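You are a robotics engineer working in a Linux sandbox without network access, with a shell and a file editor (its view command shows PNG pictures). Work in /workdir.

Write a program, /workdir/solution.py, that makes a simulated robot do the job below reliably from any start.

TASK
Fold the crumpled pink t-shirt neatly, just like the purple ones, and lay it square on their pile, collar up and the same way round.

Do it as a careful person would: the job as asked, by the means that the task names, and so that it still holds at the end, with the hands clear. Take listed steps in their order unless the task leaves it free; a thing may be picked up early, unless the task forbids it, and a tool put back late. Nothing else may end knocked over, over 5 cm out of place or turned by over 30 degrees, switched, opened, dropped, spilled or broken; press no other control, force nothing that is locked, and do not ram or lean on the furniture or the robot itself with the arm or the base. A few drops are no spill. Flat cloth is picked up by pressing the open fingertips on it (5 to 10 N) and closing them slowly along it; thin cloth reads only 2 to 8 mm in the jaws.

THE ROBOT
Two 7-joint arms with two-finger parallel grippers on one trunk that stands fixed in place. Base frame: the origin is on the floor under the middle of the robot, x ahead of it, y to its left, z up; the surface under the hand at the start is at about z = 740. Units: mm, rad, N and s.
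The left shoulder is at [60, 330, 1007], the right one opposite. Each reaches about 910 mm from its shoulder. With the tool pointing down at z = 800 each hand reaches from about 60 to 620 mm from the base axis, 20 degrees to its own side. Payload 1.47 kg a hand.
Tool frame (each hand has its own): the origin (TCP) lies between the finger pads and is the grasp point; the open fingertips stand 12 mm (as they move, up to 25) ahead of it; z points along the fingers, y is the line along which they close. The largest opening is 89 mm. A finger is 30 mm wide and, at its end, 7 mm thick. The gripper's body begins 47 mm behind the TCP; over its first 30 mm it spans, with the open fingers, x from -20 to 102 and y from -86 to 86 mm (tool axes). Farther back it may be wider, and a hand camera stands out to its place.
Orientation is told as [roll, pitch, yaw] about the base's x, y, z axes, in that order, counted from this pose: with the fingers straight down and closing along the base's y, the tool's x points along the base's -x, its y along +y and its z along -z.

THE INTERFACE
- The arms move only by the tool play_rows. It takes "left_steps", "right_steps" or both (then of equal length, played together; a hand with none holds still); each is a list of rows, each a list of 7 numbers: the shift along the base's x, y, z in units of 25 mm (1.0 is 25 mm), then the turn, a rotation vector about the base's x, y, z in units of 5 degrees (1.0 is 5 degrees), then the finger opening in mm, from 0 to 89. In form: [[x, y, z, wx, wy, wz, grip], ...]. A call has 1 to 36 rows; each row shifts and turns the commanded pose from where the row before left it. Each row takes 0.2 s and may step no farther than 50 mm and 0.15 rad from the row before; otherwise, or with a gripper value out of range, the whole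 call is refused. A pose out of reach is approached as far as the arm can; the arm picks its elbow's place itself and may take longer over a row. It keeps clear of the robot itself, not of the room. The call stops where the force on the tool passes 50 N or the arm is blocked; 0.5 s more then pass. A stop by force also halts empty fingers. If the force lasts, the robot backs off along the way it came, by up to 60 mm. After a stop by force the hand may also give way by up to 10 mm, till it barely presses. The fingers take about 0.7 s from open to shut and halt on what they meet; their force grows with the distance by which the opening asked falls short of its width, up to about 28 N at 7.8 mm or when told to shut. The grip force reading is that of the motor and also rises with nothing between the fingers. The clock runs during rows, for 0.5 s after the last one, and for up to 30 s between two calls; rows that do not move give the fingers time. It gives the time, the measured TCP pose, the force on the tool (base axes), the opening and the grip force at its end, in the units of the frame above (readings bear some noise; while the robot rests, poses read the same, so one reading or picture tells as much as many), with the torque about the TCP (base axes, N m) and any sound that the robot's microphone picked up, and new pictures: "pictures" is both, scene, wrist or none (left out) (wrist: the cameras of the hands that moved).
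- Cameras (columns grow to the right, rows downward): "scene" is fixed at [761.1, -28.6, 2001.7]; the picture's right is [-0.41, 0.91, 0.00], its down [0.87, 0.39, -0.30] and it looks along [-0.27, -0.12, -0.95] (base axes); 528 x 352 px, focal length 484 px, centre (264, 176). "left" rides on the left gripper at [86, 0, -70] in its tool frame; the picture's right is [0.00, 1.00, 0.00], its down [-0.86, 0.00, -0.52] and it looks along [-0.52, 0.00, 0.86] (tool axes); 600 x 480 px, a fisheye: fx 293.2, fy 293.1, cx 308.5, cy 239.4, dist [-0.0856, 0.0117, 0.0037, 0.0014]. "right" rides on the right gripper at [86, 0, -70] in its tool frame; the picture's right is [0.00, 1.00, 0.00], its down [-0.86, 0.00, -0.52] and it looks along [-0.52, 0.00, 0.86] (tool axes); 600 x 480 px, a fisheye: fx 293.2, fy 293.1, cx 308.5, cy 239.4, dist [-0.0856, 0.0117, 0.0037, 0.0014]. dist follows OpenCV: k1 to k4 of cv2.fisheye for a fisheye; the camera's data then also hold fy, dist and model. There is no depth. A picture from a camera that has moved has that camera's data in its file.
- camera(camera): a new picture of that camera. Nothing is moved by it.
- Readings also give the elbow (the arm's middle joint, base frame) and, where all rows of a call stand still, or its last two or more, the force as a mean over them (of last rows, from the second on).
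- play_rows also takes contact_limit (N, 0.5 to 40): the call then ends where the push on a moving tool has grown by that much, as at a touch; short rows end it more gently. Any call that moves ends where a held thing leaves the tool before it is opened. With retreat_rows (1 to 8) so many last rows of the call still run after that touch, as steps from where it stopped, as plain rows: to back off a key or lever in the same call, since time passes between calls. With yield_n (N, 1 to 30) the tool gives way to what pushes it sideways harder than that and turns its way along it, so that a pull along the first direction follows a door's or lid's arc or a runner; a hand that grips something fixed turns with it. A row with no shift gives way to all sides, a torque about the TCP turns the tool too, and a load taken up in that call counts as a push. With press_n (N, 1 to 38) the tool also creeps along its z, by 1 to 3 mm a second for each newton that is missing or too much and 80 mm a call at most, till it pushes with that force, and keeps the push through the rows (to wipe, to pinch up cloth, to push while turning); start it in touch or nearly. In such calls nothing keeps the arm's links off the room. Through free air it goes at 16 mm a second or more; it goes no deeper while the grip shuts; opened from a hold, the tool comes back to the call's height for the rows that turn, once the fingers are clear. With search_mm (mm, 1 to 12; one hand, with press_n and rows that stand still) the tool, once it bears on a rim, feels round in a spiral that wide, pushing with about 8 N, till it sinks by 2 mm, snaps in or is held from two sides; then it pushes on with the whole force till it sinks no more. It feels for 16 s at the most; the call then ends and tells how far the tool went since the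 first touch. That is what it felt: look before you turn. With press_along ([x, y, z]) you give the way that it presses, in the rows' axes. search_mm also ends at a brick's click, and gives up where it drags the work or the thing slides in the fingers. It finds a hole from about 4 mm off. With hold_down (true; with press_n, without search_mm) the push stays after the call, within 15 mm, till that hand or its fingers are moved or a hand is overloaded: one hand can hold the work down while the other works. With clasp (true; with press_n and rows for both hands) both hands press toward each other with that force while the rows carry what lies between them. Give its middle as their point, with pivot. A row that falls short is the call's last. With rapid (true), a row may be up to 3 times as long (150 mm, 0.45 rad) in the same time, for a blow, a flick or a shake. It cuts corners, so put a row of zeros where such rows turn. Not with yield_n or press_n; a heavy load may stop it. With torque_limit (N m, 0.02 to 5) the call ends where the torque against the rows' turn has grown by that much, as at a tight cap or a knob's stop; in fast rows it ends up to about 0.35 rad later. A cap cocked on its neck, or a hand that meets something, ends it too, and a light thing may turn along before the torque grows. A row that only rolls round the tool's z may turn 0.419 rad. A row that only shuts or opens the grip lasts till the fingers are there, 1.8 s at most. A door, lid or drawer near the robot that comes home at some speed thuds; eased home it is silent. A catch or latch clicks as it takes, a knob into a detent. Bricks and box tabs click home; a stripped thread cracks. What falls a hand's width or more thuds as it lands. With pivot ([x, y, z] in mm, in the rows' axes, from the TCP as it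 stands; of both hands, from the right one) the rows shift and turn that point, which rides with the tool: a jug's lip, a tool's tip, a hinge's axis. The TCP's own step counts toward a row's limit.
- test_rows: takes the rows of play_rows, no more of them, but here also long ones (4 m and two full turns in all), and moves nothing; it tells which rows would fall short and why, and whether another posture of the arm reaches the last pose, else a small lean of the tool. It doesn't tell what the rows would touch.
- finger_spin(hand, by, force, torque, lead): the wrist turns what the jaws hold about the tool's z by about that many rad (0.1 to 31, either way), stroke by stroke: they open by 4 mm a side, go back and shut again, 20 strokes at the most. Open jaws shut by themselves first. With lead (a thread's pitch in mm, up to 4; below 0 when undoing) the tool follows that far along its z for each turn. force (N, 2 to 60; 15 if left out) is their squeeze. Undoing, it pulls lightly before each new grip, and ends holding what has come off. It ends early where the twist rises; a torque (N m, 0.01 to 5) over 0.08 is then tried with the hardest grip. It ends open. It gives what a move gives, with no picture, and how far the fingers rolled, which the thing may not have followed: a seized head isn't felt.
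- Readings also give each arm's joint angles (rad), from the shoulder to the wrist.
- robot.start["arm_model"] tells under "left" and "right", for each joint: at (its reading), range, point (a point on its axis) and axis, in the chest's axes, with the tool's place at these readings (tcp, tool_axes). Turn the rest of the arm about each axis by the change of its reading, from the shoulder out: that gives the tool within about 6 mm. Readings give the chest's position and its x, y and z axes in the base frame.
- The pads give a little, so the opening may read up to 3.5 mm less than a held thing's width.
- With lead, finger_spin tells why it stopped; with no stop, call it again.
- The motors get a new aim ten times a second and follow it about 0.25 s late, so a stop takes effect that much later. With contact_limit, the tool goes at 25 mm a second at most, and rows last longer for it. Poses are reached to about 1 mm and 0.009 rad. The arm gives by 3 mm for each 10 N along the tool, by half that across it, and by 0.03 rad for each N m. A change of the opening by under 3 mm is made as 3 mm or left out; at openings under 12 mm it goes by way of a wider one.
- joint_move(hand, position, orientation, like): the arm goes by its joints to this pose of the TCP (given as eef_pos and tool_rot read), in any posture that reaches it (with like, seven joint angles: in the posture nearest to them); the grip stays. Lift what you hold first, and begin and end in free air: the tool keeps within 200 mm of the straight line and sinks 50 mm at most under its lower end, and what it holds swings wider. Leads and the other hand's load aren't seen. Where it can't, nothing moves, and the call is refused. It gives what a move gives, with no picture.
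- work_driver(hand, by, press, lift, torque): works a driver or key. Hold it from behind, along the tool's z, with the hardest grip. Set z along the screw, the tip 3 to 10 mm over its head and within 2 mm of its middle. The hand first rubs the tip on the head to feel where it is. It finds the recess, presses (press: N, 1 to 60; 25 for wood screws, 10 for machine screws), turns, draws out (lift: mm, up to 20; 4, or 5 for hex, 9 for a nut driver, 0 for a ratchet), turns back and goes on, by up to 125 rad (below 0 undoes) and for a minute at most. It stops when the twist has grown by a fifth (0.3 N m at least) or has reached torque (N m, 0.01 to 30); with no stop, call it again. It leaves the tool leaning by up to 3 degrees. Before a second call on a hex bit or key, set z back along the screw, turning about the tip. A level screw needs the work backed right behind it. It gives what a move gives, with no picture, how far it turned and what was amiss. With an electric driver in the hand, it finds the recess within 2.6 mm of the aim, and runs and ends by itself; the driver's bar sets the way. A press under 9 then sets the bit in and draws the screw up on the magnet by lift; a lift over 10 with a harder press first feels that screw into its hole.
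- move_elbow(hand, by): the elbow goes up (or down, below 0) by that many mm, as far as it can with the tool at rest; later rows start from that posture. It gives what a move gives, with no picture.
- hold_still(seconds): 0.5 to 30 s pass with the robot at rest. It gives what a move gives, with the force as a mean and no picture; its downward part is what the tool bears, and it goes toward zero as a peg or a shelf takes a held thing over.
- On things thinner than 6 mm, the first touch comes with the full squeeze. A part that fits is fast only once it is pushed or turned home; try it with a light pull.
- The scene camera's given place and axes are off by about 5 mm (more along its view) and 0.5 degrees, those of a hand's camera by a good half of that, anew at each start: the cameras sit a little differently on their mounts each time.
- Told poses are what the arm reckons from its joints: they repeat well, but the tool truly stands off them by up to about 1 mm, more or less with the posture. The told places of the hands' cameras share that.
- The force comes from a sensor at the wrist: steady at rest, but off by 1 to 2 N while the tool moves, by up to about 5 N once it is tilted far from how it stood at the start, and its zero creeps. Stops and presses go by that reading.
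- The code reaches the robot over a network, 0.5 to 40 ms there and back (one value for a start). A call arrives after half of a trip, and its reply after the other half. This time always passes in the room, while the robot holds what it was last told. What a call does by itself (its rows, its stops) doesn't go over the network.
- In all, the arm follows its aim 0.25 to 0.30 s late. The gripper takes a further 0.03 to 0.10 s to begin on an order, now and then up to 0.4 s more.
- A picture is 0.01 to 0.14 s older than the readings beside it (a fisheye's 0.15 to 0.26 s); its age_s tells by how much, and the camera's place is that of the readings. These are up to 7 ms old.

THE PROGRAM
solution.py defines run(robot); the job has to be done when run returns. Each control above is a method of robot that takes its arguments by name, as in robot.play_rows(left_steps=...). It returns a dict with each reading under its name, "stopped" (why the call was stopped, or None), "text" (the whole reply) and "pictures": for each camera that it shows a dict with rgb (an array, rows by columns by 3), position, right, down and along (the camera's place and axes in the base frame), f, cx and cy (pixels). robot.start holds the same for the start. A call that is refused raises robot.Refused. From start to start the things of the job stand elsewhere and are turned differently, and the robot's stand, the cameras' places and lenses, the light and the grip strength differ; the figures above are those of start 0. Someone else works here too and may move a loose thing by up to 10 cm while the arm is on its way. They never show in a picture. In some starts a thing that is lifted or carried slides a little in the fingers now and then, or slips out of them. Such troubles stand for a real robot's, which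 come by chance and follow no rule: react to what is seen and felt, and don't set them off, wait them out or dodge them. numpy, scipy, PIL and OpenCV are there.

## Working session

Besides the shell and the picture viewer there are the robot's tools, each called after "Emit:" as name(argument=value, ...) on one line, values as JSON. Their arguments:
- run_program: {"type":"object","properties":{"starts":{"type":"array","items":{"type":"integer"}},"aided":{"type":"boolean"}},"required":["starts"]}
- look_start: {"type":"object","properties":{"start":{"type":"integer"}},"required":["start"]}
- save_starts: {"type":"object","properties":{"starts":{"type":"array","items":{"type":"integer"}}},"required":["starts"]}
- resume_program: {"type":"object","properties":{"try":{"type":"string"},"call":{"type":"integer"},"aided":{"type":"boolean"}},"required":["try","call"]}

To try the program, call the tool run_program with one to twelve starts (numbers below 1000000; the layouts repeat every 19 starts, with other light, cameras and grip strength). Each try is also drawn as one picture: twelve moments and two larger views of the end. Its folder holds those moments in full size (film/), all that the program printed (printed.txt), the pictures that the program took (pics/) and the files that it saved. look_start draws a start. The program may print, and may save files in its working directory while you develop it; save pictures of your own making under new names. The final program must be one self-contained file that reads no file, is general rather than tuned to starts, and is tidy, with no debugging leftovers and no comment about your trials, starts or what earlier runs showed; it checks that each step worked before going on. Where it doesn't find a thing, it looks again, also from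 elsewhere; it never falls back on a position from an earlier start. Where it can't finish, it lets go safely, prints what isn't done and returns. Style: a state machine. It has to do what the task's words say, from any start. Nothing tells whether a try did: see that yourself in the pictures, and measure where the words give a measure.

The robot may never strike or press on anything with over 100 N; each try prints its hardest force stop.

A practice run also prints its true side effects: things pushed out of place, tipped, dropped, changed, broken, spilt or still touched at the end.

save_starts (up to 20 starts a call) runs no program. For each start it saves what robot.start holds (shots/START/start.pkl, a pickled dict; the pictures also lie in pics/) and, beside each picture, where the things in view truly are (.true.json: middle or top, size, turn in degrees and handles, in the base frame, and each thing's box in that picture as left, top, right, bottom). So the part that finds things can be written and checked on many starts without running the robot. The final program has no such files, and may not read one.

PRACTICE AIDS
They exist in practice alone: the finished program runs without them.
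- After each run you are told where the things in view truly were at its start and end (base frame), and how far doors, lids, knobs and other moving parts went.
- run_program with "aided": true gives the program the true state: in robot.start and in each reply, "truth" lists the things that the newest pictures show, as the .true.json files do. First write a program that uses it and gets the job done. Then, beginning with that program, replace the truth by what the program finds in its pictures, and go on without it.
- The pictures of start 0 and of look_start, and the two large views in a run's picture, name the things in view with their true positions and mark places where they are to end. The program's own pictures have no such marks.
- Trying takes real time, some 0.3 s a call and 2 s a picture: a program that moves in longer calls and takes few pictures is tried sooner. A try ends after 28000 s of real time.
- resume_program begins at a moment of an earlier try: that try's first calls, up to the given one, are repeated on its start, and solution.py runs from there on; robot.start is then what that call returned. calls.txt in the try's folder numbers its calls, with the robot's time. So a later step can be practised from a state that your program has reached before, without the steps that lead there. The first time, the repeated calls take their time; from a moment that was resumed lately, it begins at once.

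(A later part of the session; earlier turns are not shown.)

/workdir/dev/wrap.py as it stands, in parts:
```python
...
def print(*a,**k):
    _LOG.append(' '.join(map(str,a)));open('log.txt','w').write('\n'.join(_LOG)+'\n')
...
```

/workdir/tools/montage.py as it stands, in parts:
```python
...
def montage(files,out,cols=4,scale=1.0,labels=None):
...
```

View /workdir/view/m1.png

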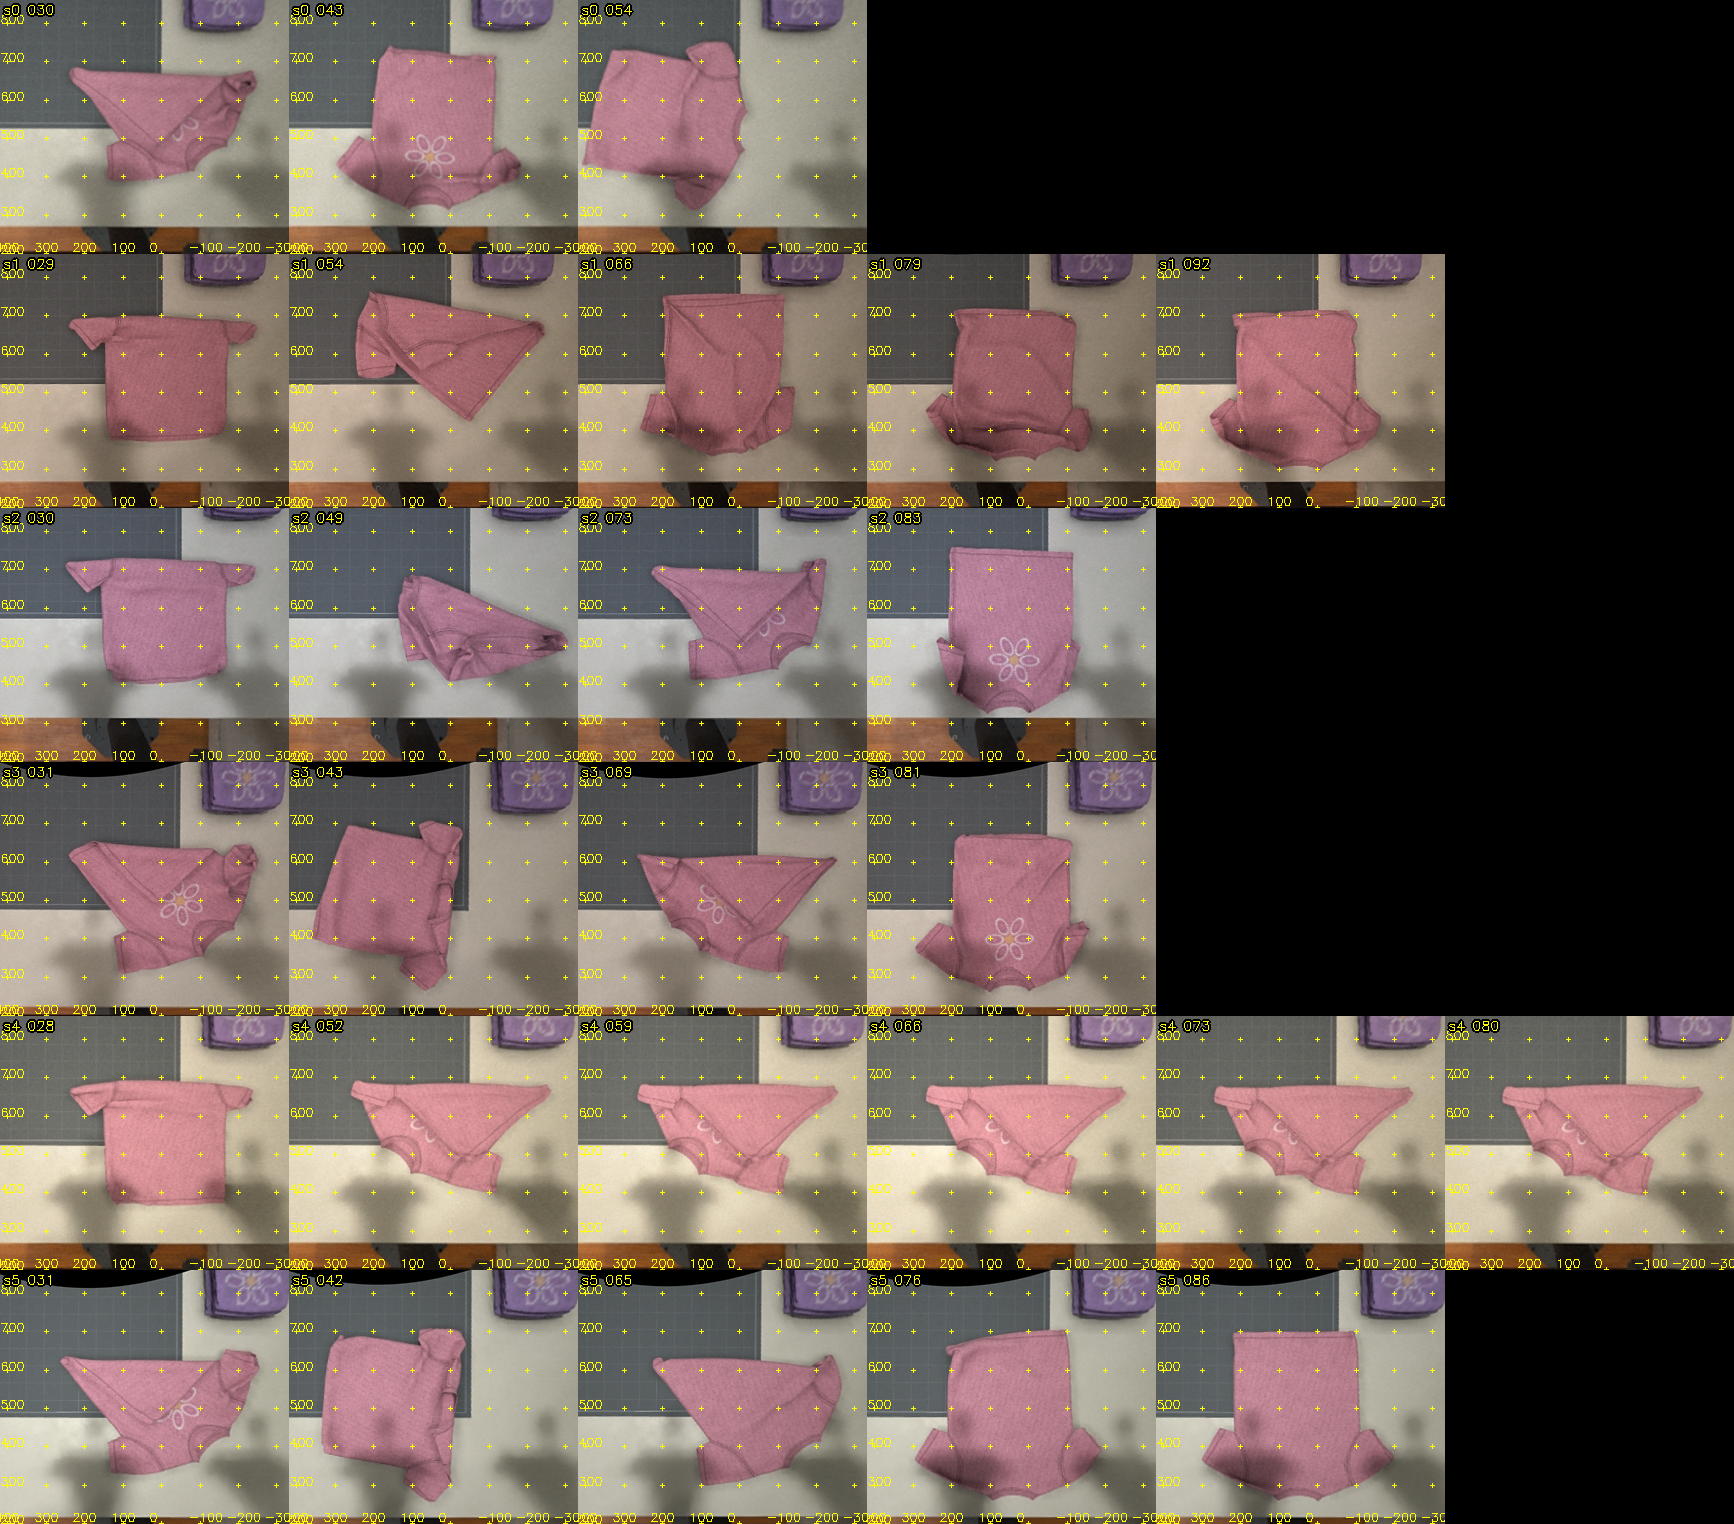

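View /workdir/view/m2.png

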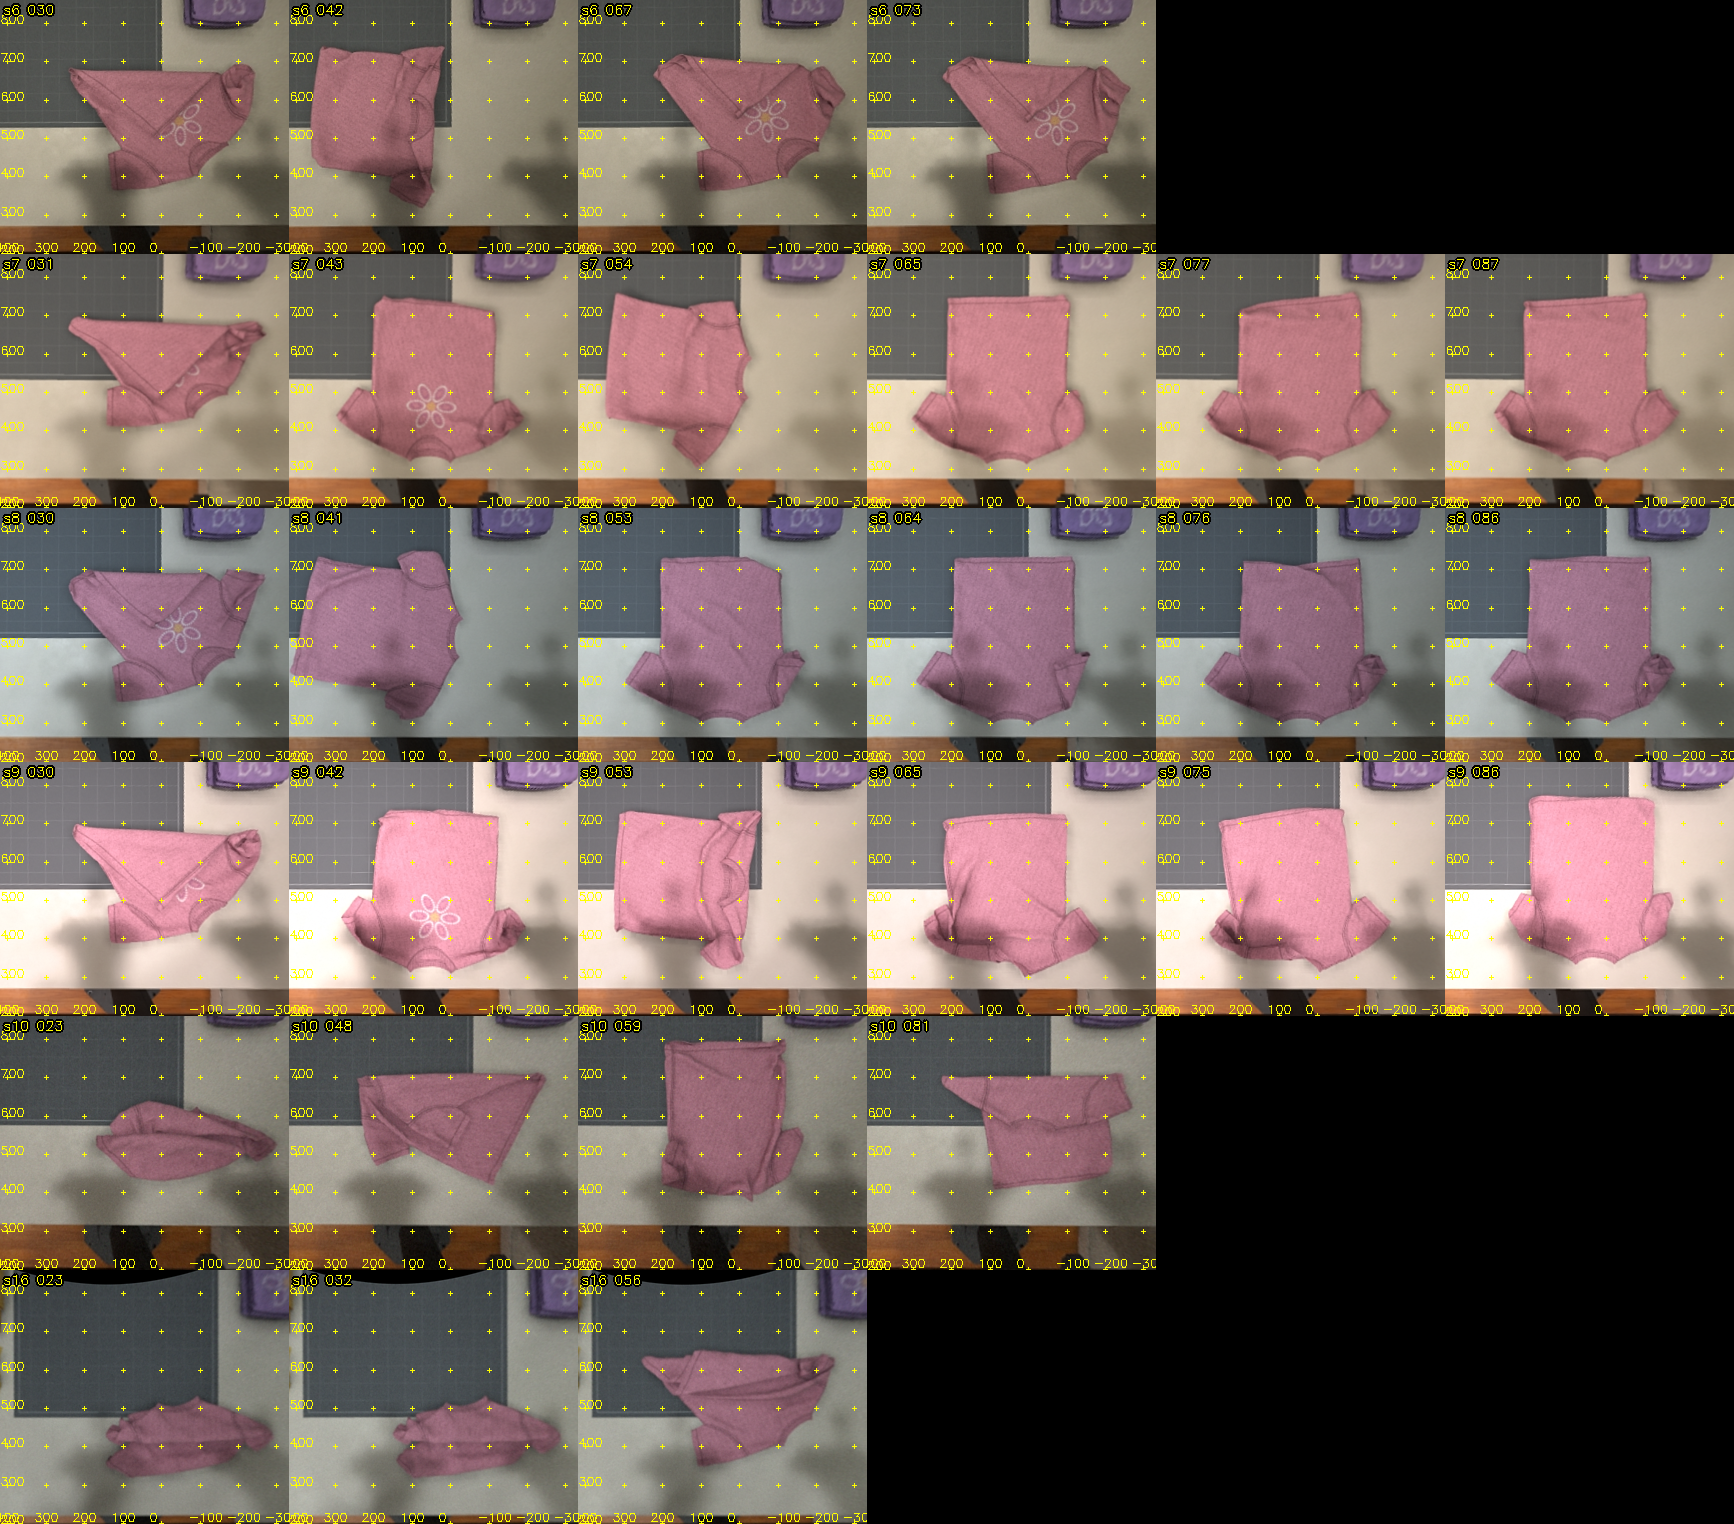

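```bash
cd /workdir; sed -n '/== spread/,$p' runs/021_start4/log.txt | head -40 | cut -c1-420; echo ......; sed -n '/== spread/,$p' runs/021_start9/log.txt | head -62 | cut -c1-420
```

```text
== spread
#40 t=96.5 n=10 dt=3.7 real=7 PIC L[592,209,897,203,0,0] F[-0.1,0.1,0.1] w26.0 e[201,310,1268] q[0.1,0.3,0.2,1.8,-0.1,1.0,0.7] R[438,23,897,249,0,0] F[0.3,0.1,0.3] w26.4 e[158,-261,1280] q[0.5,0.2,0.3,2.0,-0.1,1.0,-0.4]
    T [[673, -262, 742], [486, -36, 760], [667, 258, 750], [403, -110, 749]] neck [498.0, 130.0, 742.0] open 0.63 top 768.0 corners [[407, -123, 742], [688, -252, 746], [690, 250, 748], [520, 180, 742]]
   border [592. 208.] out 113 along 4.7 shift [-2.6  4.1]
   border [438.  24.] out 159 along 1.6 shift [-1.6  0.3]
#41 t=98.5 n=3 dt=2.0 real=9  L[592,207,773,204,0,0] F[0.2,0.2,0.2] w26.0 e[251,304,1233] q[0.1,0.5,0.1,1.9,-0.1,0.7,0.7] R[441,22,773,249,0,0] F[0.2,-0.1,0.5] w26.4 e[203,-227,1247] q[0.6,0.5,0.2,2.0,-0.1,0.6,-0.4]
#42 t=100.7 n=4 dt=2.2 real=21  L[592,206,766,204,0,0] F[-1.5,0.1,5.7] w0.0 e[255,303,1231] q[0.1,0.5,0.1,1.9,-0.1,0.7,0.7] R[442,24,767,249,0,0] F[-0.1,-1.8,7.7] w2.4 e[206,-225,1244] q[0.6,0.5,0.2,2.0,-0.1,0.6,-0.4]
Trouble: the pinch caught no cloth
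== let_go
#43 t=103.3 n=6 dt=2.6 real=15  L[592,207,879,204,0,0] F[0.1,-0.1,0.3] w50.0 e[207,309,1265] q[0.1,0.3,0.2,1.9,-0.1,0.9,0.7] R[441,23,880,249,0,0] F[0.0,0.4,0.2] w50.0 e[162,-256,1277] q[0.5,0.3,0.2,2.0,-0.1,0.9,-0.4]
== survey
#44 t=105.8 n=10 dt=2.5 real=5 PIC L[471,190,1220,180,12,0] F[-0.3,-0.3,-0.3] w88.8 e[46,321,1304] q[0.1,-0.2,0.2,1.6,-0.0,1.6,0.3] R[471,-90,1220,180,12,0] F[0.2,0.3,0.1] w88.4 e[91,-307,1302] q[0.4,-0.0,0.1,1.4,-0.1,1.6,0.6]
    T [[669, -256, 743], [483, -30, 759], [656, 264, 750], [401, -105, 749]] neck [495.0, 135.0, 742.0] open 0.62 top 768.0 corners [[517, 185, 742], [405, -118, 742], [685, -246, 746], [679, 259, 749]]
   fit [722.6, 6.4, 41.4, 319.0, -36.2, 2.4, 19.3] [589.7, 10.8, 220.1, 0.0, 400.0, 18.1, 165.6] area 90508.0
== spread
#45 t=109.8 n=11 dt=4.0 real=7 PIC L[592,214,897,204,0,0] F[0.0,0.0,-0.1] w26.4 e[201,311,1268] q[0.1,0.3,0.1,1.8,-0.1,1.0,0.7] R[442,30,897,252,0,0] F[0.5,0.2,0.0] w25.6 e[162,-257,1277] q[0.5,0.3,0.3,1.9,-0.1,1.0,-0.4]
    T [[669, -256, 743], [483, -30, 759], [656, 264, 750], [401, -105, 749]] neck [495.0, 135.0, 742.0] open 0.62 top 768.0 corners [[517, 185, 742], [405, -118, 742], [685, -246, 746], [679, 259, 749]]
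   border [592. 214.] out 114 along 1.3 shift [-1.   0.9]
   border [442.  30.] out 162 along 0.6 shift [-0.6  0.2]
#46 t=111.8 n=3 dt=2.0 real=10  L[593,210,773,204,0,0] F[0.0,0.0,0.1] w26.4 e[251,303,1234] q[0.1,0.5,0.1,1.9,-0.1,0.7,0.7] R[446,28,772,252,0,0] F[0.1,-0.1,-0.1] w25.6 e[209,-225,1242] q[0.6,0.5,0.2,2.0,-0.1,0.7,-0.4]
#47 t=114.0 n=4 dt=2.2 real=24  L[594,210,766,204,0,0] F[-1.4,0.0,5.6] w0.0 e[255,302,1231] q[0.1,0.5,0.1,1.9,-0.1,0.7,0.7] R[448,29,767,251,0,0] F[1.4,0.1,4.6] w2.4 e[211,-223,1240] q[0.6,0.5,0.2,2.0,-0.2,0.6,-0.4]
Trouble: the pinch caught no cloth
== let_go
#48 t=116.6 n=6 dt=2.6 real=19  L[593,211,879,204,0,0] F[-0.1,0.0,0.0] w50.0 e[206,309,1265] q[0.1,0.3,0.1,1.9,-0.1,0.9,0.7] R[446,28,881,251,0,0] F[0.3,0.0,0.1] w49.6 e[168,-253,1273] q[0.5,0.3,0.2,1.9,-0.1,0.9,-0.4]
== survey
#49 t=119.3 n=11 dt=2.7 real=6 PIC L[470,189,1221,180,12,0] F[-0.3,-0.2,-0.2] w88.8 e[47,322,1304] q[0.1,-0.2,0.2,1.6,-0.0,1.6,0.3] R[471,-91,1220,180,12,0] F[0.0,-0.1,0.1] w88.8 e[91,-307,1302] q[0.4,-0.0,0.1,1.4,-0.1,1.6,0.6]
    T [[668, -253, 742], [482, -28, 759], [653, 266, 750], [399, -100, 749]] neck [492.0, 136.0, 742.0] open 0.62 top 768.0 corners [[514, 186, 742], [403, -114, 742], [683, -243, 746], [676, 261, 749]]
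   fit [646.9, 6.5, 138.8, 221.3, 37.1, 2.5, 19.2] [589.7, 11.7, 220.2, 0.0, 400.0, 18.2, 167.6] area 89740.0
== spread
#50 t=124.1 n=11 dt=4.8 real=8 PIC L[593,217,897,204,0,0] F[0.0,0.0,0.1] w26.0 e[200,311,1269] q[0.1,0.3,0.1,1.8,-0.0,1.0,0.7] R[444,29,897,251,0,0] F[0.3,-0.6,-0.1] w25.6 e[163,-257,1277] q[0.5,0.3,0.3,1.9,-0.1,1.0,-0.4]
    T [[668, -253, 742], [482, -28, 759], [653, 266, 750], [399, -100, 749]] neck [492.0, 136.0, 742.0] open 0.62 top 768.0 corners [[514, 186, 742], [403, -114, 742], [683, -243, 746], [676, 261, 749]]
   border [592. 216.] out 114 along 2.7 shift [-0.6  2.7]
   border [444.  28.] out 161 along 1.3 shift [-1.4 -0.2]
#51 t=126.2 n=3 dt=2.1 real=11  L[594,214,772,204,0,0] F[-0.3,0.2,0.1] w26.0 e[251,302,1234] q[0.1,0.5,0.1,1.9,-0.1,0.7,0.7] R[448,25,773,252,0,0] F[0.3,-0.2,0.1] w25.6 e[209,-226,1243] q[0.6,0.5,0.2,2.0,-0.1,0.7,-0.4]
#52 t=128.1 n=4 dt=1.9 real=21  L[594,213,766,204,0,0] F[-0.9,-0.6,6.4] w0.0 e[254,301,1231] q[0.1,0.5,0.1,1.9,-0.1,0.7,0.7] R[448,26,768,252,0,0] F[0.7,-1.1,5.6] w2.4 e[211,-224,1241] q[0.6,0.5,0.2,2.0,-0.2,0.6,-0.4]
Trouble: the pinch caught no cloth
== let_go
#53 t=130.7 n=6 dt=2.6 real=15  L[593,214,880,204,0,0] F[-0.1,0.3,0.1] w50.0 e[206,308,1266] q[0.1,0.3,0.1,1.9,-0.1,0.9,0.7] R[448,27,880,251,0,0] F[0.7,0.1,0.0] w49.6 e[168,-254,1274] q[0.5,0.3,0.2,1.9,-0.1,0.9,-0.4]
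== survey
#54 t=133.6 n=11 dt=2.9 real=5 PIC L[471,190,1219,180,12,0] F[-0.4,-0.2,0.0] w88.4 e[47,322,1304] q[0.2,-0.2,0.2,1.6,-0.0,1.6,0.3] R[471,-91,1220,180,12,0] F[0.6,-0.1,0.5] w88.4 e[90,-307,1302] q[0.4,-0.1,0.2,1.4,-0.1,1.6,0.6]
......
== spread
#23 t=59.7 n=14 dt=4.6 real=7 PIC L[400,39,897,278,0,0] F[0.0,-0.3,0.2] w25.5 e[105,294,1299] q[0.3,0.0,0.4,2.2,-0.0,0.9,2.4] R[596,-234,897,155,0,0] F[0.3,0.1,-0.1] w26.5 e[197,-301,1270] q[0.2,0.3,-0.1,1.8,0.0,1.0,0.6]
    T [[485, 23, 752], [664, 231, 748], [391, 120, 747], [651, -226, 745]] neck [459.0, -122.0, 743.0] open 0.64 top 779.0 corners [[391, 135, 750], [413, -89, 742], [678, -231, 750], [688, 228, 747]]
    P [([891.0, -193.0, 792.0], -90.0), ([897.0, -199.0, 771.0], -89.0), ([900.0, -195.0, 750.0], -91.0)]
   border [400.  40.] out -172 along 5.1 shift [-5.  -1.3]
   border [ 596. -234.] out -115 along -3.0 shift [1.1 2.8]
#24 t=61.0 n=3 dt=1.3 real=4  L[400,39,772,278,0,0] F[0.0,-0.2,0.1] w25.5 e[178,267,1273] q[0.4,0.3,0.3,2.3,-0.2,0.5,2.6] R[600,-227,773,155,0,0] F[0.4,0.3,-0.2] w26.5 e[249,-283,1232] q[0.3,0.5,-0.1,1.9,0.1,0.7,0.6]
#25 t=62.8 n=4 dt=1.8 real=14  L[402,39,767,278,1,0] F[0.6,0.6,7.1] w2.3 e[181,265,1271] q[0.4,0.3,0.3,2.3,-0.2,0.5,2.6] R[602,-225,768,154,0,0] F[-0.1,0.7,6.8] w2.3 e[251,-282,1230] q[0.3,0.5,-0.1,1.9,0.1,0.7,0.6]
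== hang_and_lay [380.   48.7] 0 90 367.0  35
#26 t=66.4 n=15 dt=3.6 real=36  L[558,215,1133,206,0,0] F[0.2,-0.9,-0.3] w2.3 e[156,314,1288] q[0.1,0.2,0.2,1.4,-0.0,1.6,0.7] R[558,-118,1133,153,0,0] F[0.3,1.1,-0.5] w2.3 e[182,-276,1273] q[0.4,0.3,-0.0,1.2,0.0,1.7,0.9]
#27 t=68.4 n=7 dt=2.0 real=19  L[732,216,1137,206,21,-4] F[-0.1,-1.0,-0.7] w2.3 e[245,309,1240] q[0.1,0.5,0.2,1.0,-0.1,1.3,0.7] R[731,-118,1137,153,24,8] F[0.1,0.7,-0.4] w2.3 e[240,-270,1236] q[0.3,0.5,-0.0,1.0,0.0,1.2,0.8]
#28 t=72.0 n=15 dt=3.6 real=37  L[380,215,773,241,0,0] F[0.2,-0.3,0.5] w2.3 e[109,312,1300] q[0.1,-0.0,0.2,2.7,0.0,0.4,1.4] R[381,-118,773,118,0,0] F[0.6,0.2,0.1] w2.3 e[132,-283,1292] q[0.6,0.1,0.0,2.6,-0.0,0.5,1.7]
#29 t=73.8 n=6 dt=1.8 real=14  L[380,216,890,241,0,0] F[-0.3,0.0,0.3] w23.9 e[10,327,1300] q[0.2,-0.3,0.2,2.6,0.1,0.9,1.3] R[380,-118,890,118,0,0] F[0.2,0.1,-0.4] w23.9 e[58,-330,1305] q[0.6,-0.2,0.0,2.5,0.0,0.8,1.7]
== survey
#30 t=76.2 n=9 dt=2.4 real=5 PIC L[476,188,1220,180,12,0] F[0.2,0.0,-0.2] w88.9 e[53,327,1305] q[0.3,-0.2,0.1,1.6,-0.1,1.6,0.3] R[475,-91,1220,180,12,0] F[0.1,0.1,-0.3] w88.4 e[95,-307,1302] q[0.6,-0.0,-0.0,1.4,-0.1,1.6,0.6]
    T [[701, -112, 742], [698, 170, 742], [444, 265, 764], [422, -158, 746]] neck [325.0, 55.0, 742.0] open 0.92 top 769.0 corners [[392, 242, 751], [402, -167, 745], [712, -116, 743], [703, 192, 757]]
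   fit [523.5, 49.1, 176.7, 0.0, 400.0, 4.0, 20.1] [523.5, 49.1, 176.7, 0.0, 400.0, 4.0, 20.1] area 139532.0
== spread
#31 t=81.2 n=16 dt=5.0 real=9 PIC L[380,222,898,237,0,0] F[-0.1,-0.3,0.1] w25.5 e[2,327,1299] q[0.1,-0.4,0.2,2.6,0.1,0.9,1.3] R[361,-107,897,293,0,0] F[0.4,0.0,-0.1] w26.0 e[58,-351,1304] q[0.9,-0.2,-0.2,2.5,-0.1,0.9,-1.3]
    T [[701, -112, 742], [698, 170, 742], [444, 265, 764], [422, -158, 746]] neck [325.0, 55.0, 742.0] open 0.92 top 769.0 corners [[392, 242, 751], [402, -167, 745], [712, -116, 743], [703, 192, 757]]
   border [380. 222.] out 147 along 0.6 shift [-0.4  0.6]
   border [ 362. -108.] out -156 along 1.6 shift [-1.6 -0.4]
#32 t=82.5 n=3 dt=1.3 real=5  L[384,220,772,238,0,0] F[0.3,-0.5,0.2] w25.5 e[112,313,1300] q[0.1,0.0,0.2,2.7,-0.0,0.4,1.3] R[366,-107,772,294,0,0] F[0.4,0.3,-0.1] w26.0 e[123,-275,1293] q[0.9,0.1,-0.2,2.6,0.1,0.5,-1.4]
#33 t=84.3 n=4 dt=1.8 real=19  L[385,219,767,238,0,0] F[0.9,-0.5,5.6] w2.3 e[119,312,1298] q[0.1,0.0,0.2,2.7,-0.0,0.4,1.3] R[368,-106,768,294,0,0] F[1.2,-0.1,5.5] w2.3 e[126,-271,1291] q[0.9,0.1,-0.2,2.6,0.1,0.4,-1.4]
== hang_and_lay [540.  -8.] 85 -5 367.0  35
#34 t=88.9 n=20 dt=4.6 real=42  L[719,153,1135,111,22,-5] F[-3.0,-0.2,-0.6] w2.3 e[239,304,1243] q[0.0,0.5,0.3,1.1,-0.2,1.2,-0.9] R[397,180,1133,237,4,7] F[3.0,-0.2,-0.5] w2.3 e[155,-187,1250] q[1.0,0.4,0.0,1.0,-0.0,1.6,-0.0]
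#35 t=90.9 n=7 dt=2.0 real=19  L[731,330,1136,111,19,0] F[-2.2,-0.1,-0.4] w2.3 e[244,347,1241] q[-0.2,0.5,0.3,1.0,-0.2,1.3,-1.1] R[409,356,1138,237,18,36] F[2.4,-0.1,-0.7] w2.3 e[151,-147,1224] q[1.1,0.6,-0.0,1.1,0.0,0.8,0.1]
#36 t=94.9 n=15 dt=4.0 real=42  L[703,-22,773,146,8,-5] F[-0.3,0.4,1.9] w2.3 e[326,228,1094] q[0.3,1.1,0.4,1.0,-0.4,1.0,0.1] R[379,7,773,203,0,0] F[1.2,0.1,1.1] w2.3 e[145,-217,1269] q[1.0,0.3,-0.2,2.3,0.1,0.6,0.3]
#37 t=97.5 n=6 dt=2.6 real=17  L[702,-22,888,146,8,-5] F[0.0,-0.2,-0.1] w23.7 e[311,228,1130] q[0.3,1.0,0.4,0.9,-0.4,1.2,0.0] R[379,6,889,203,0,0] F[0.2,0.2,-0.4] w24.4 e[109,-273,1295] q[1.0,0.1,-0.2,2.2,0.0,0.9,0.4]
== survey
#38 t=101.1 n=11 dt=3.6 real=5 PIC L[476,189,1222,180,12,0] F[0.0,-0.2,-0.2] w88.9 e[51,312,1304] q[-0.0,-0.2,0.3,1.6,0.0,1.6,0.3] R[474,-91,1220,180,12,0] F[0.4,0.1,-0.3] w88.9 e[94,-311,1302] q[0.8,-0.0,-0.2,1.4,-0.1,1.6,0.6]
    T [[417, 320, 753], [709, 303, 742], [682, -20, 741], [340, 42, 748]] neck [544.0, 45.0, 746.0] open 0.77 top 771.0 corners [[341, 5, 760], [719, -42, 752], [718, 313, 752], [418, 322, 742]]
   fit [558.1, 110.3, 264.3, 359.0, 130.0, 3.7, 56.2] [558.7, 113.4, 264.4, 0.0, 400.0, 10.2, 80.4] area 118204.0
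== spread
#39 t=105.4 n=11 dt=4.3 real=8 PIC L[383,4,897,176,0,0] F[0.1,-0.1,0.1] w26.5 e[115,289,1297] q[0.2,0.1,0.6,2.2,-0.1,0.9,0.8] R[725,-60,894,257,4,19] F[0.3,0.1,-0.1] w25.5 e[297,-243,1164] q[0.4,0.8,-0.1,1.1,0.4,1.1,-1.2]
    T [[417, 320, 753], [709, 303, 742], [682, -20, 741], [340, 42, 748]] neck [544.0, 45.0, 746.0] open 0.77 top 771.0 corners [[341, 5, 760], [719, -42, 752], [718, 313, 752], [418, 322, 742]]
    P [([891.0, -193.0, 792.0], -90.0), ([897.0, -199.0, 771.0], -89.0), ([900.0, -195.0, 750.0], -91.0)]
   border [384.   4.] out -94 along 4.9 shift [-0.7 -4.9]
   border [734. -20.] out -13 along -2.6 shift [-2.7 -0.4]
#40 t=106.9 n=3 dt=1.5 real=6  L[384,4,772,176,0,0] F[0.1,0.1,0.0] w26.5 e[198,272,1264] q[0.2,0.4,0.6,2.3,-0.4,0.6,1.0] R[726,-18,777,257,5,19] F[0.1,-0.1,1.2] w25.5 e[317,-217,1106] q[0.4,1.1,-0.1,1.0,0.5,0.9,-1.2]
#41 t=108.7 n=4 dt=1.8 real=23  L[385,4,769,176,0,0] F[0.4,1.4,6.0] w3.1 e[201,272,1263] q[0.2,0.4,0.6,2.3,-0.4,0.6,1.0] R[726,-19,775,257,5,19] F[-0.2,0.6,4.8] w2.9 e[317,-217,1106] q[0.4,1.1,-0.1,1.1,0.5,0.9,-1.2]
== hang_and_lay [380.   48.7] 0 90 367.0  35
#42 t=114.8 n=28 dt=6.1 real=83  L[560,219,1133,355,0,0] F[0.2,-4.9,-0.5] w2.9 e[158,320,1288] q[-0.1,0.2,0.3,1.4,-0.0,1.6,-3.0] R[559,-121,1133,274,0,0] F[-0.1,4.4,-0.4] w2.3 e[176,-266,1274] q[0.6,0.3,-0.3,1.2,0.1,1.7,-1.3]
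#43 t=117.0 n=7 dt=2.2 real=23  L[732,220,1137,355,21,-3] F[0.3,-3.5,-1.0] w2.3 e[246,319,1239] q[-0.0,0.5,0.3,1.0,-0.2,1.3,-3.0] R[732,-122,1136,274,24,8] F[-0.3,3.4,-0.5] w2.1 e[235,-257,1236] q[0.5,0.5,-0.3,1.0,0.2,1.2,-1.4]
#44 t=120.6 n=15 dt=3.6 real=37  L[382,221,774,30,0,0] F[0.6,-2.5,1.1] w2.3 e[108,313,1300] q[-0.0,-0.0,0.4,2.7,-0.0,0.4,-2.3] R[383,-123,773,239,0,0] F[0.4,2.4,0.8] w2.1 e[127,-277,1292] q[0.8,0.1,-0.2,2.6,0.1,0.5,-0.5]
#45 t=122.4 n=6 dt=1.8 real=12  L[380,221,889,30,0,0] F[-0.1,0.2,0.2] w24.4 e[2,310,1298] q[-0.0,-0.4,0.4,2.6,0.2,0.9,-2.4] R[381,-125,889,239,0,0] F[0.3,0.0,0.0] w23.7 e[68,-346,1304] q[0.9,-0.2,-0.3,2.5,-0.1,0.9,-0.4]
== survey
#46 t=127.0 n=20 dt=4.6 real=8 PIC L[475,189,1220,180,12,0] F[0.1,-0.2,-0.2] w88.9 e[39,269,1298] q[-0.6,-0.3,0.8,1.6,0.2,1.6,0.2] R[474,-90,1220,180,12,0] F[0.1,-0.1,-0.1] w88.9 e[95,-309,1302] q[0.7,-0.0,-0.1,1.4,-0.1,1.6,0.6]
    T [[699, 223, 752], [713, -77, 742], [397, -170, 750], [434, 267, 744]] neck [352.0, 55.0, 764.0] open 0.88 top 771.0 corners [[385, 247, 754], [387, -166, 741], [716, -88, 742], [699, 223, 752]]
   fit [506.6, 64.0, 181.1, 343.5, 168.9, 3.0, 28.0] [509.4, 63.9, 180.9, 0.0, 400.0, 6.7, 45.7] area 133436.0
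== spread
#47 t=130.7 n=10 dt=3.7 real=7 PIC L[374,226,897,242,0,0] F[0.0,-0.2,0.1] w26.0 e[-33,194,1255] q[-0.7,-0.7,1.0,2.6,0.6,1.1,0.9] R[356,-104,897,113,0,0] F[0.2,0.0,-0.2] w26.5 e[50,-342,1304] q[0.7,-0.2,-0.0,2.5,-0.0,0.9,1.8]
    T [[699, 223, 752], [713, -77, 742], [397, -170, 750], [434, 267, 744]] neck [352.0, 55.0, 764.0] open 0.88 top 771.0 corners [[385, 247, 754], [387, -166, 741], [716, -88, 742], [699, 223, 752]]
   border [374. 226.] out 152 along -1.5 shift [ 0.7 -1.8]
   border [ 356. -104.] out -157 along 4.9 shift [-4.2 -2.6]
#48 t=132.1 n=3 dt=1.4 real=4  L[379,222,772,242,0,0] F[0.1,-0.3,0.3] w26.0 e[78,230,1287] q[-1.2,-0.3,1.6,2.7,0.6,0.5,1.0] R[357,-104,773,113,0,0] F[0.3,0.5,0.0] w26.5 e[122,-282,1294] q[0.7,0.1,-0.0,2.6,-0.0,0.4,1.8]
#49 t=133.9 n=4 dt=1.8 real=16  L[381,222,768,242,0,0] F[0.5,-0.5,6.4] w3.1 e[83,231,1287] q[-1.3,-0.3,1.7,2.7,0.6,0.5,0.9] R[358,-103,768,113,1,0] F[1.0,-0.7,7.1] w2.1 e[125,-279,1293] q[0.7,0.1,-0.0,2.6,-0.0,0.4,1.8]
== hang_and_lay [380.   48.7] 0 90 367.0  35
#50 t=137.5 n=15 dt=3.6 real=31  L[558,212,1136,175,0,0] F[0.0,-2.0,-0.4] w3.1 e[173,361,1280] q[-0.7,0.3,1.2,1.4,-0.3,1.6,0.3] R[558,-115,1133,146,0,0] F[0.4,1.9,-0.5] w2.1 e[181,-270,1272] q[0.5,0.3,-0.1,1.2,0.0,1.7,1.0]
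#51 t=139.5 n=7 dt=2.0 real=15  L[732,212,1136,175,21,-3] F[0.1,-1.4,-0.7] w3.1 e[266,356,1221] q[-0.3,0.7,1.0,1.0,-0.6,1.4,0.3] R[732,-115,1138,147,25,8] F[0.1,1.4,-0.6] w2.1 e[238,-263,1236] q[0.4,0.5,-0.1,1.0,0.1,1.2,0.9]
#52 t=143.1 n=15 dt=3.6 real=32  L[380,212,773,209,0,0] F[0.2,-0.5,0.3] w3.1 e[109,312,1300] q[-1.1,-0.0,1.4,2.7,0.0,0.4,0.9] R[380,-115,772,112,0,0] F[0.6,0.0,-0.3] w2.1 e[131,-279,1291] q[0.7,0.1,-0.1,2.6,0.0,0.5,1.8]
#53 t=145.7 n=6 dt=2.6 real=11  L[380,213,890,210,0,0] F[0.0,0.1,0.2] w23.9 e[-19,227,1275] q[-0.6,-0.5,0.9,2.6,0.5,1.0,0.5] R[381,-116,890,111,0,0] F[0.4,0.2,-0.3] w23.9 e[63,-333,1305] q[0.7,-0.2,-0.1,2.5,-0.0,0.8,1.8]
```

```bash
cd /workdir; cat > tools/pics.py <<'E'
"""pics.py RUN start  -> list pictures with pose"""
import sys,glob,os,json
for f in sorted(glob.glob(f'/workdir/runs/{sys.argv[1]}_start{sys.argv[2]}/pics/*.json')):
    if 'true' in f: continue
    c=json.load(open(f));print(os.path.basename(f)[:-5],[round(v) for v in c['position']],end=' | ')
E
python tools/pics.py 021 8; echo; ls runs/021_start8; cat tools/montage.py; python - <<'E'
import sys;sys.path.insert(0,'tools')
import cv2,glob,json
from montage import montage
ims=[];lab=[]
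for f in sorted(glob.glob('runs/021_start8/pics/*_right.png')):
    c=json.load(open(f[:-4]+'.json'))
    if c['position'][2]<1050:
        im=cv2.imread(f)[60:340,140:480];ims.append(cv2.convertScaleAbs(im,alpha=1.8));lab.append(f[-13:-10])
montage(ims,'view/m.png',4,1.3,lab)
E
```

```text
000_left [301, 58, 1121] | 000_right [283, -278, 1148] | 000_scene [698, -10, 1609] | 004_left [509, 140, 1305] | 004_right [509, -140, 1307] | 006_left [620, 141, 1326] | 006_right [620, -140, 1328] | 008_right [589, -116, 1276] | 010_right [762, -132, 967] | 017_left [505, 149, 1235] | 018_left [603, 117, 966] | 030_left [536, 191, 1305] | 030_right [537, -90, 1307] | 031_left [355, 100, 965] | 031_right [513, -199, 968] | 041_left [537, 191, 1306] | 041_right [536, -89, 1306] | 043_left [432, -5, 967] | 043_right [756, 24, 975] | 053_left [536, 191, 1305] | 053_right [536, -90, 1307] | 055_left [398, 290, 966] | 055_right [443, -162, 968] | 064_left [538, 190, 1305] | 064_right [536, -89, 1306] | 065_left [399, 283, 965] | 065_right [291, -79, 968] | 076_left [537, 190, 1304] | 076_right [536, -89, 1306] | 077_left [393, 288, 966] | 077_right [424, -186, 968] | 086_left [536, 191, 1306] | 086_right [537, -89, 1306] | 
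calls.txt
film
film.png
log.txt
pics
printed.txt
solution.py
import sys,cv2,numpy as np
def montage(files,out,cols=4,scale=1.0,labels=None):
    ims=[cv2.imread(f) if isinstance(f,str) else f for f in files]
    ims=[cv2.resize(i,None,fx=scale,fy=scale,interpolation=cv2.INTER_AREA if scale<1 else cv2.INTER_CUBIC) for i in ims]
    h=max(i.shape[0] for i in ims);w=max(i.shape[1] for i in ims)
    rows=(len(ims)+cols-1)//cols
    M=np.zeros((rows*h,cols*w,3),np.uint8)
    for k,i in enumerate(ims):
        r,c=divmod(k,cols);M[r*h:r*h+i.shape[0],c*w:c*w+i.shape[1]]=i
        t=labels[k] if labels else (files[k][-28:] if isinstance(files[k],str) else str(k))
        cv2.putText(M,t,(c*w+3,r*h+14),0,0.45,(0,0,0),3);cv2.putText(M,t,(c*w+3,r*h+14),0,0.45,(0,255,255),1)
    cv2.imwrite(out,M)
if __name__=='__main__':
    montage(sys.argv[4:],sys.argv[1],int(sys.argv[2]),float(sys.argv[3]))
```

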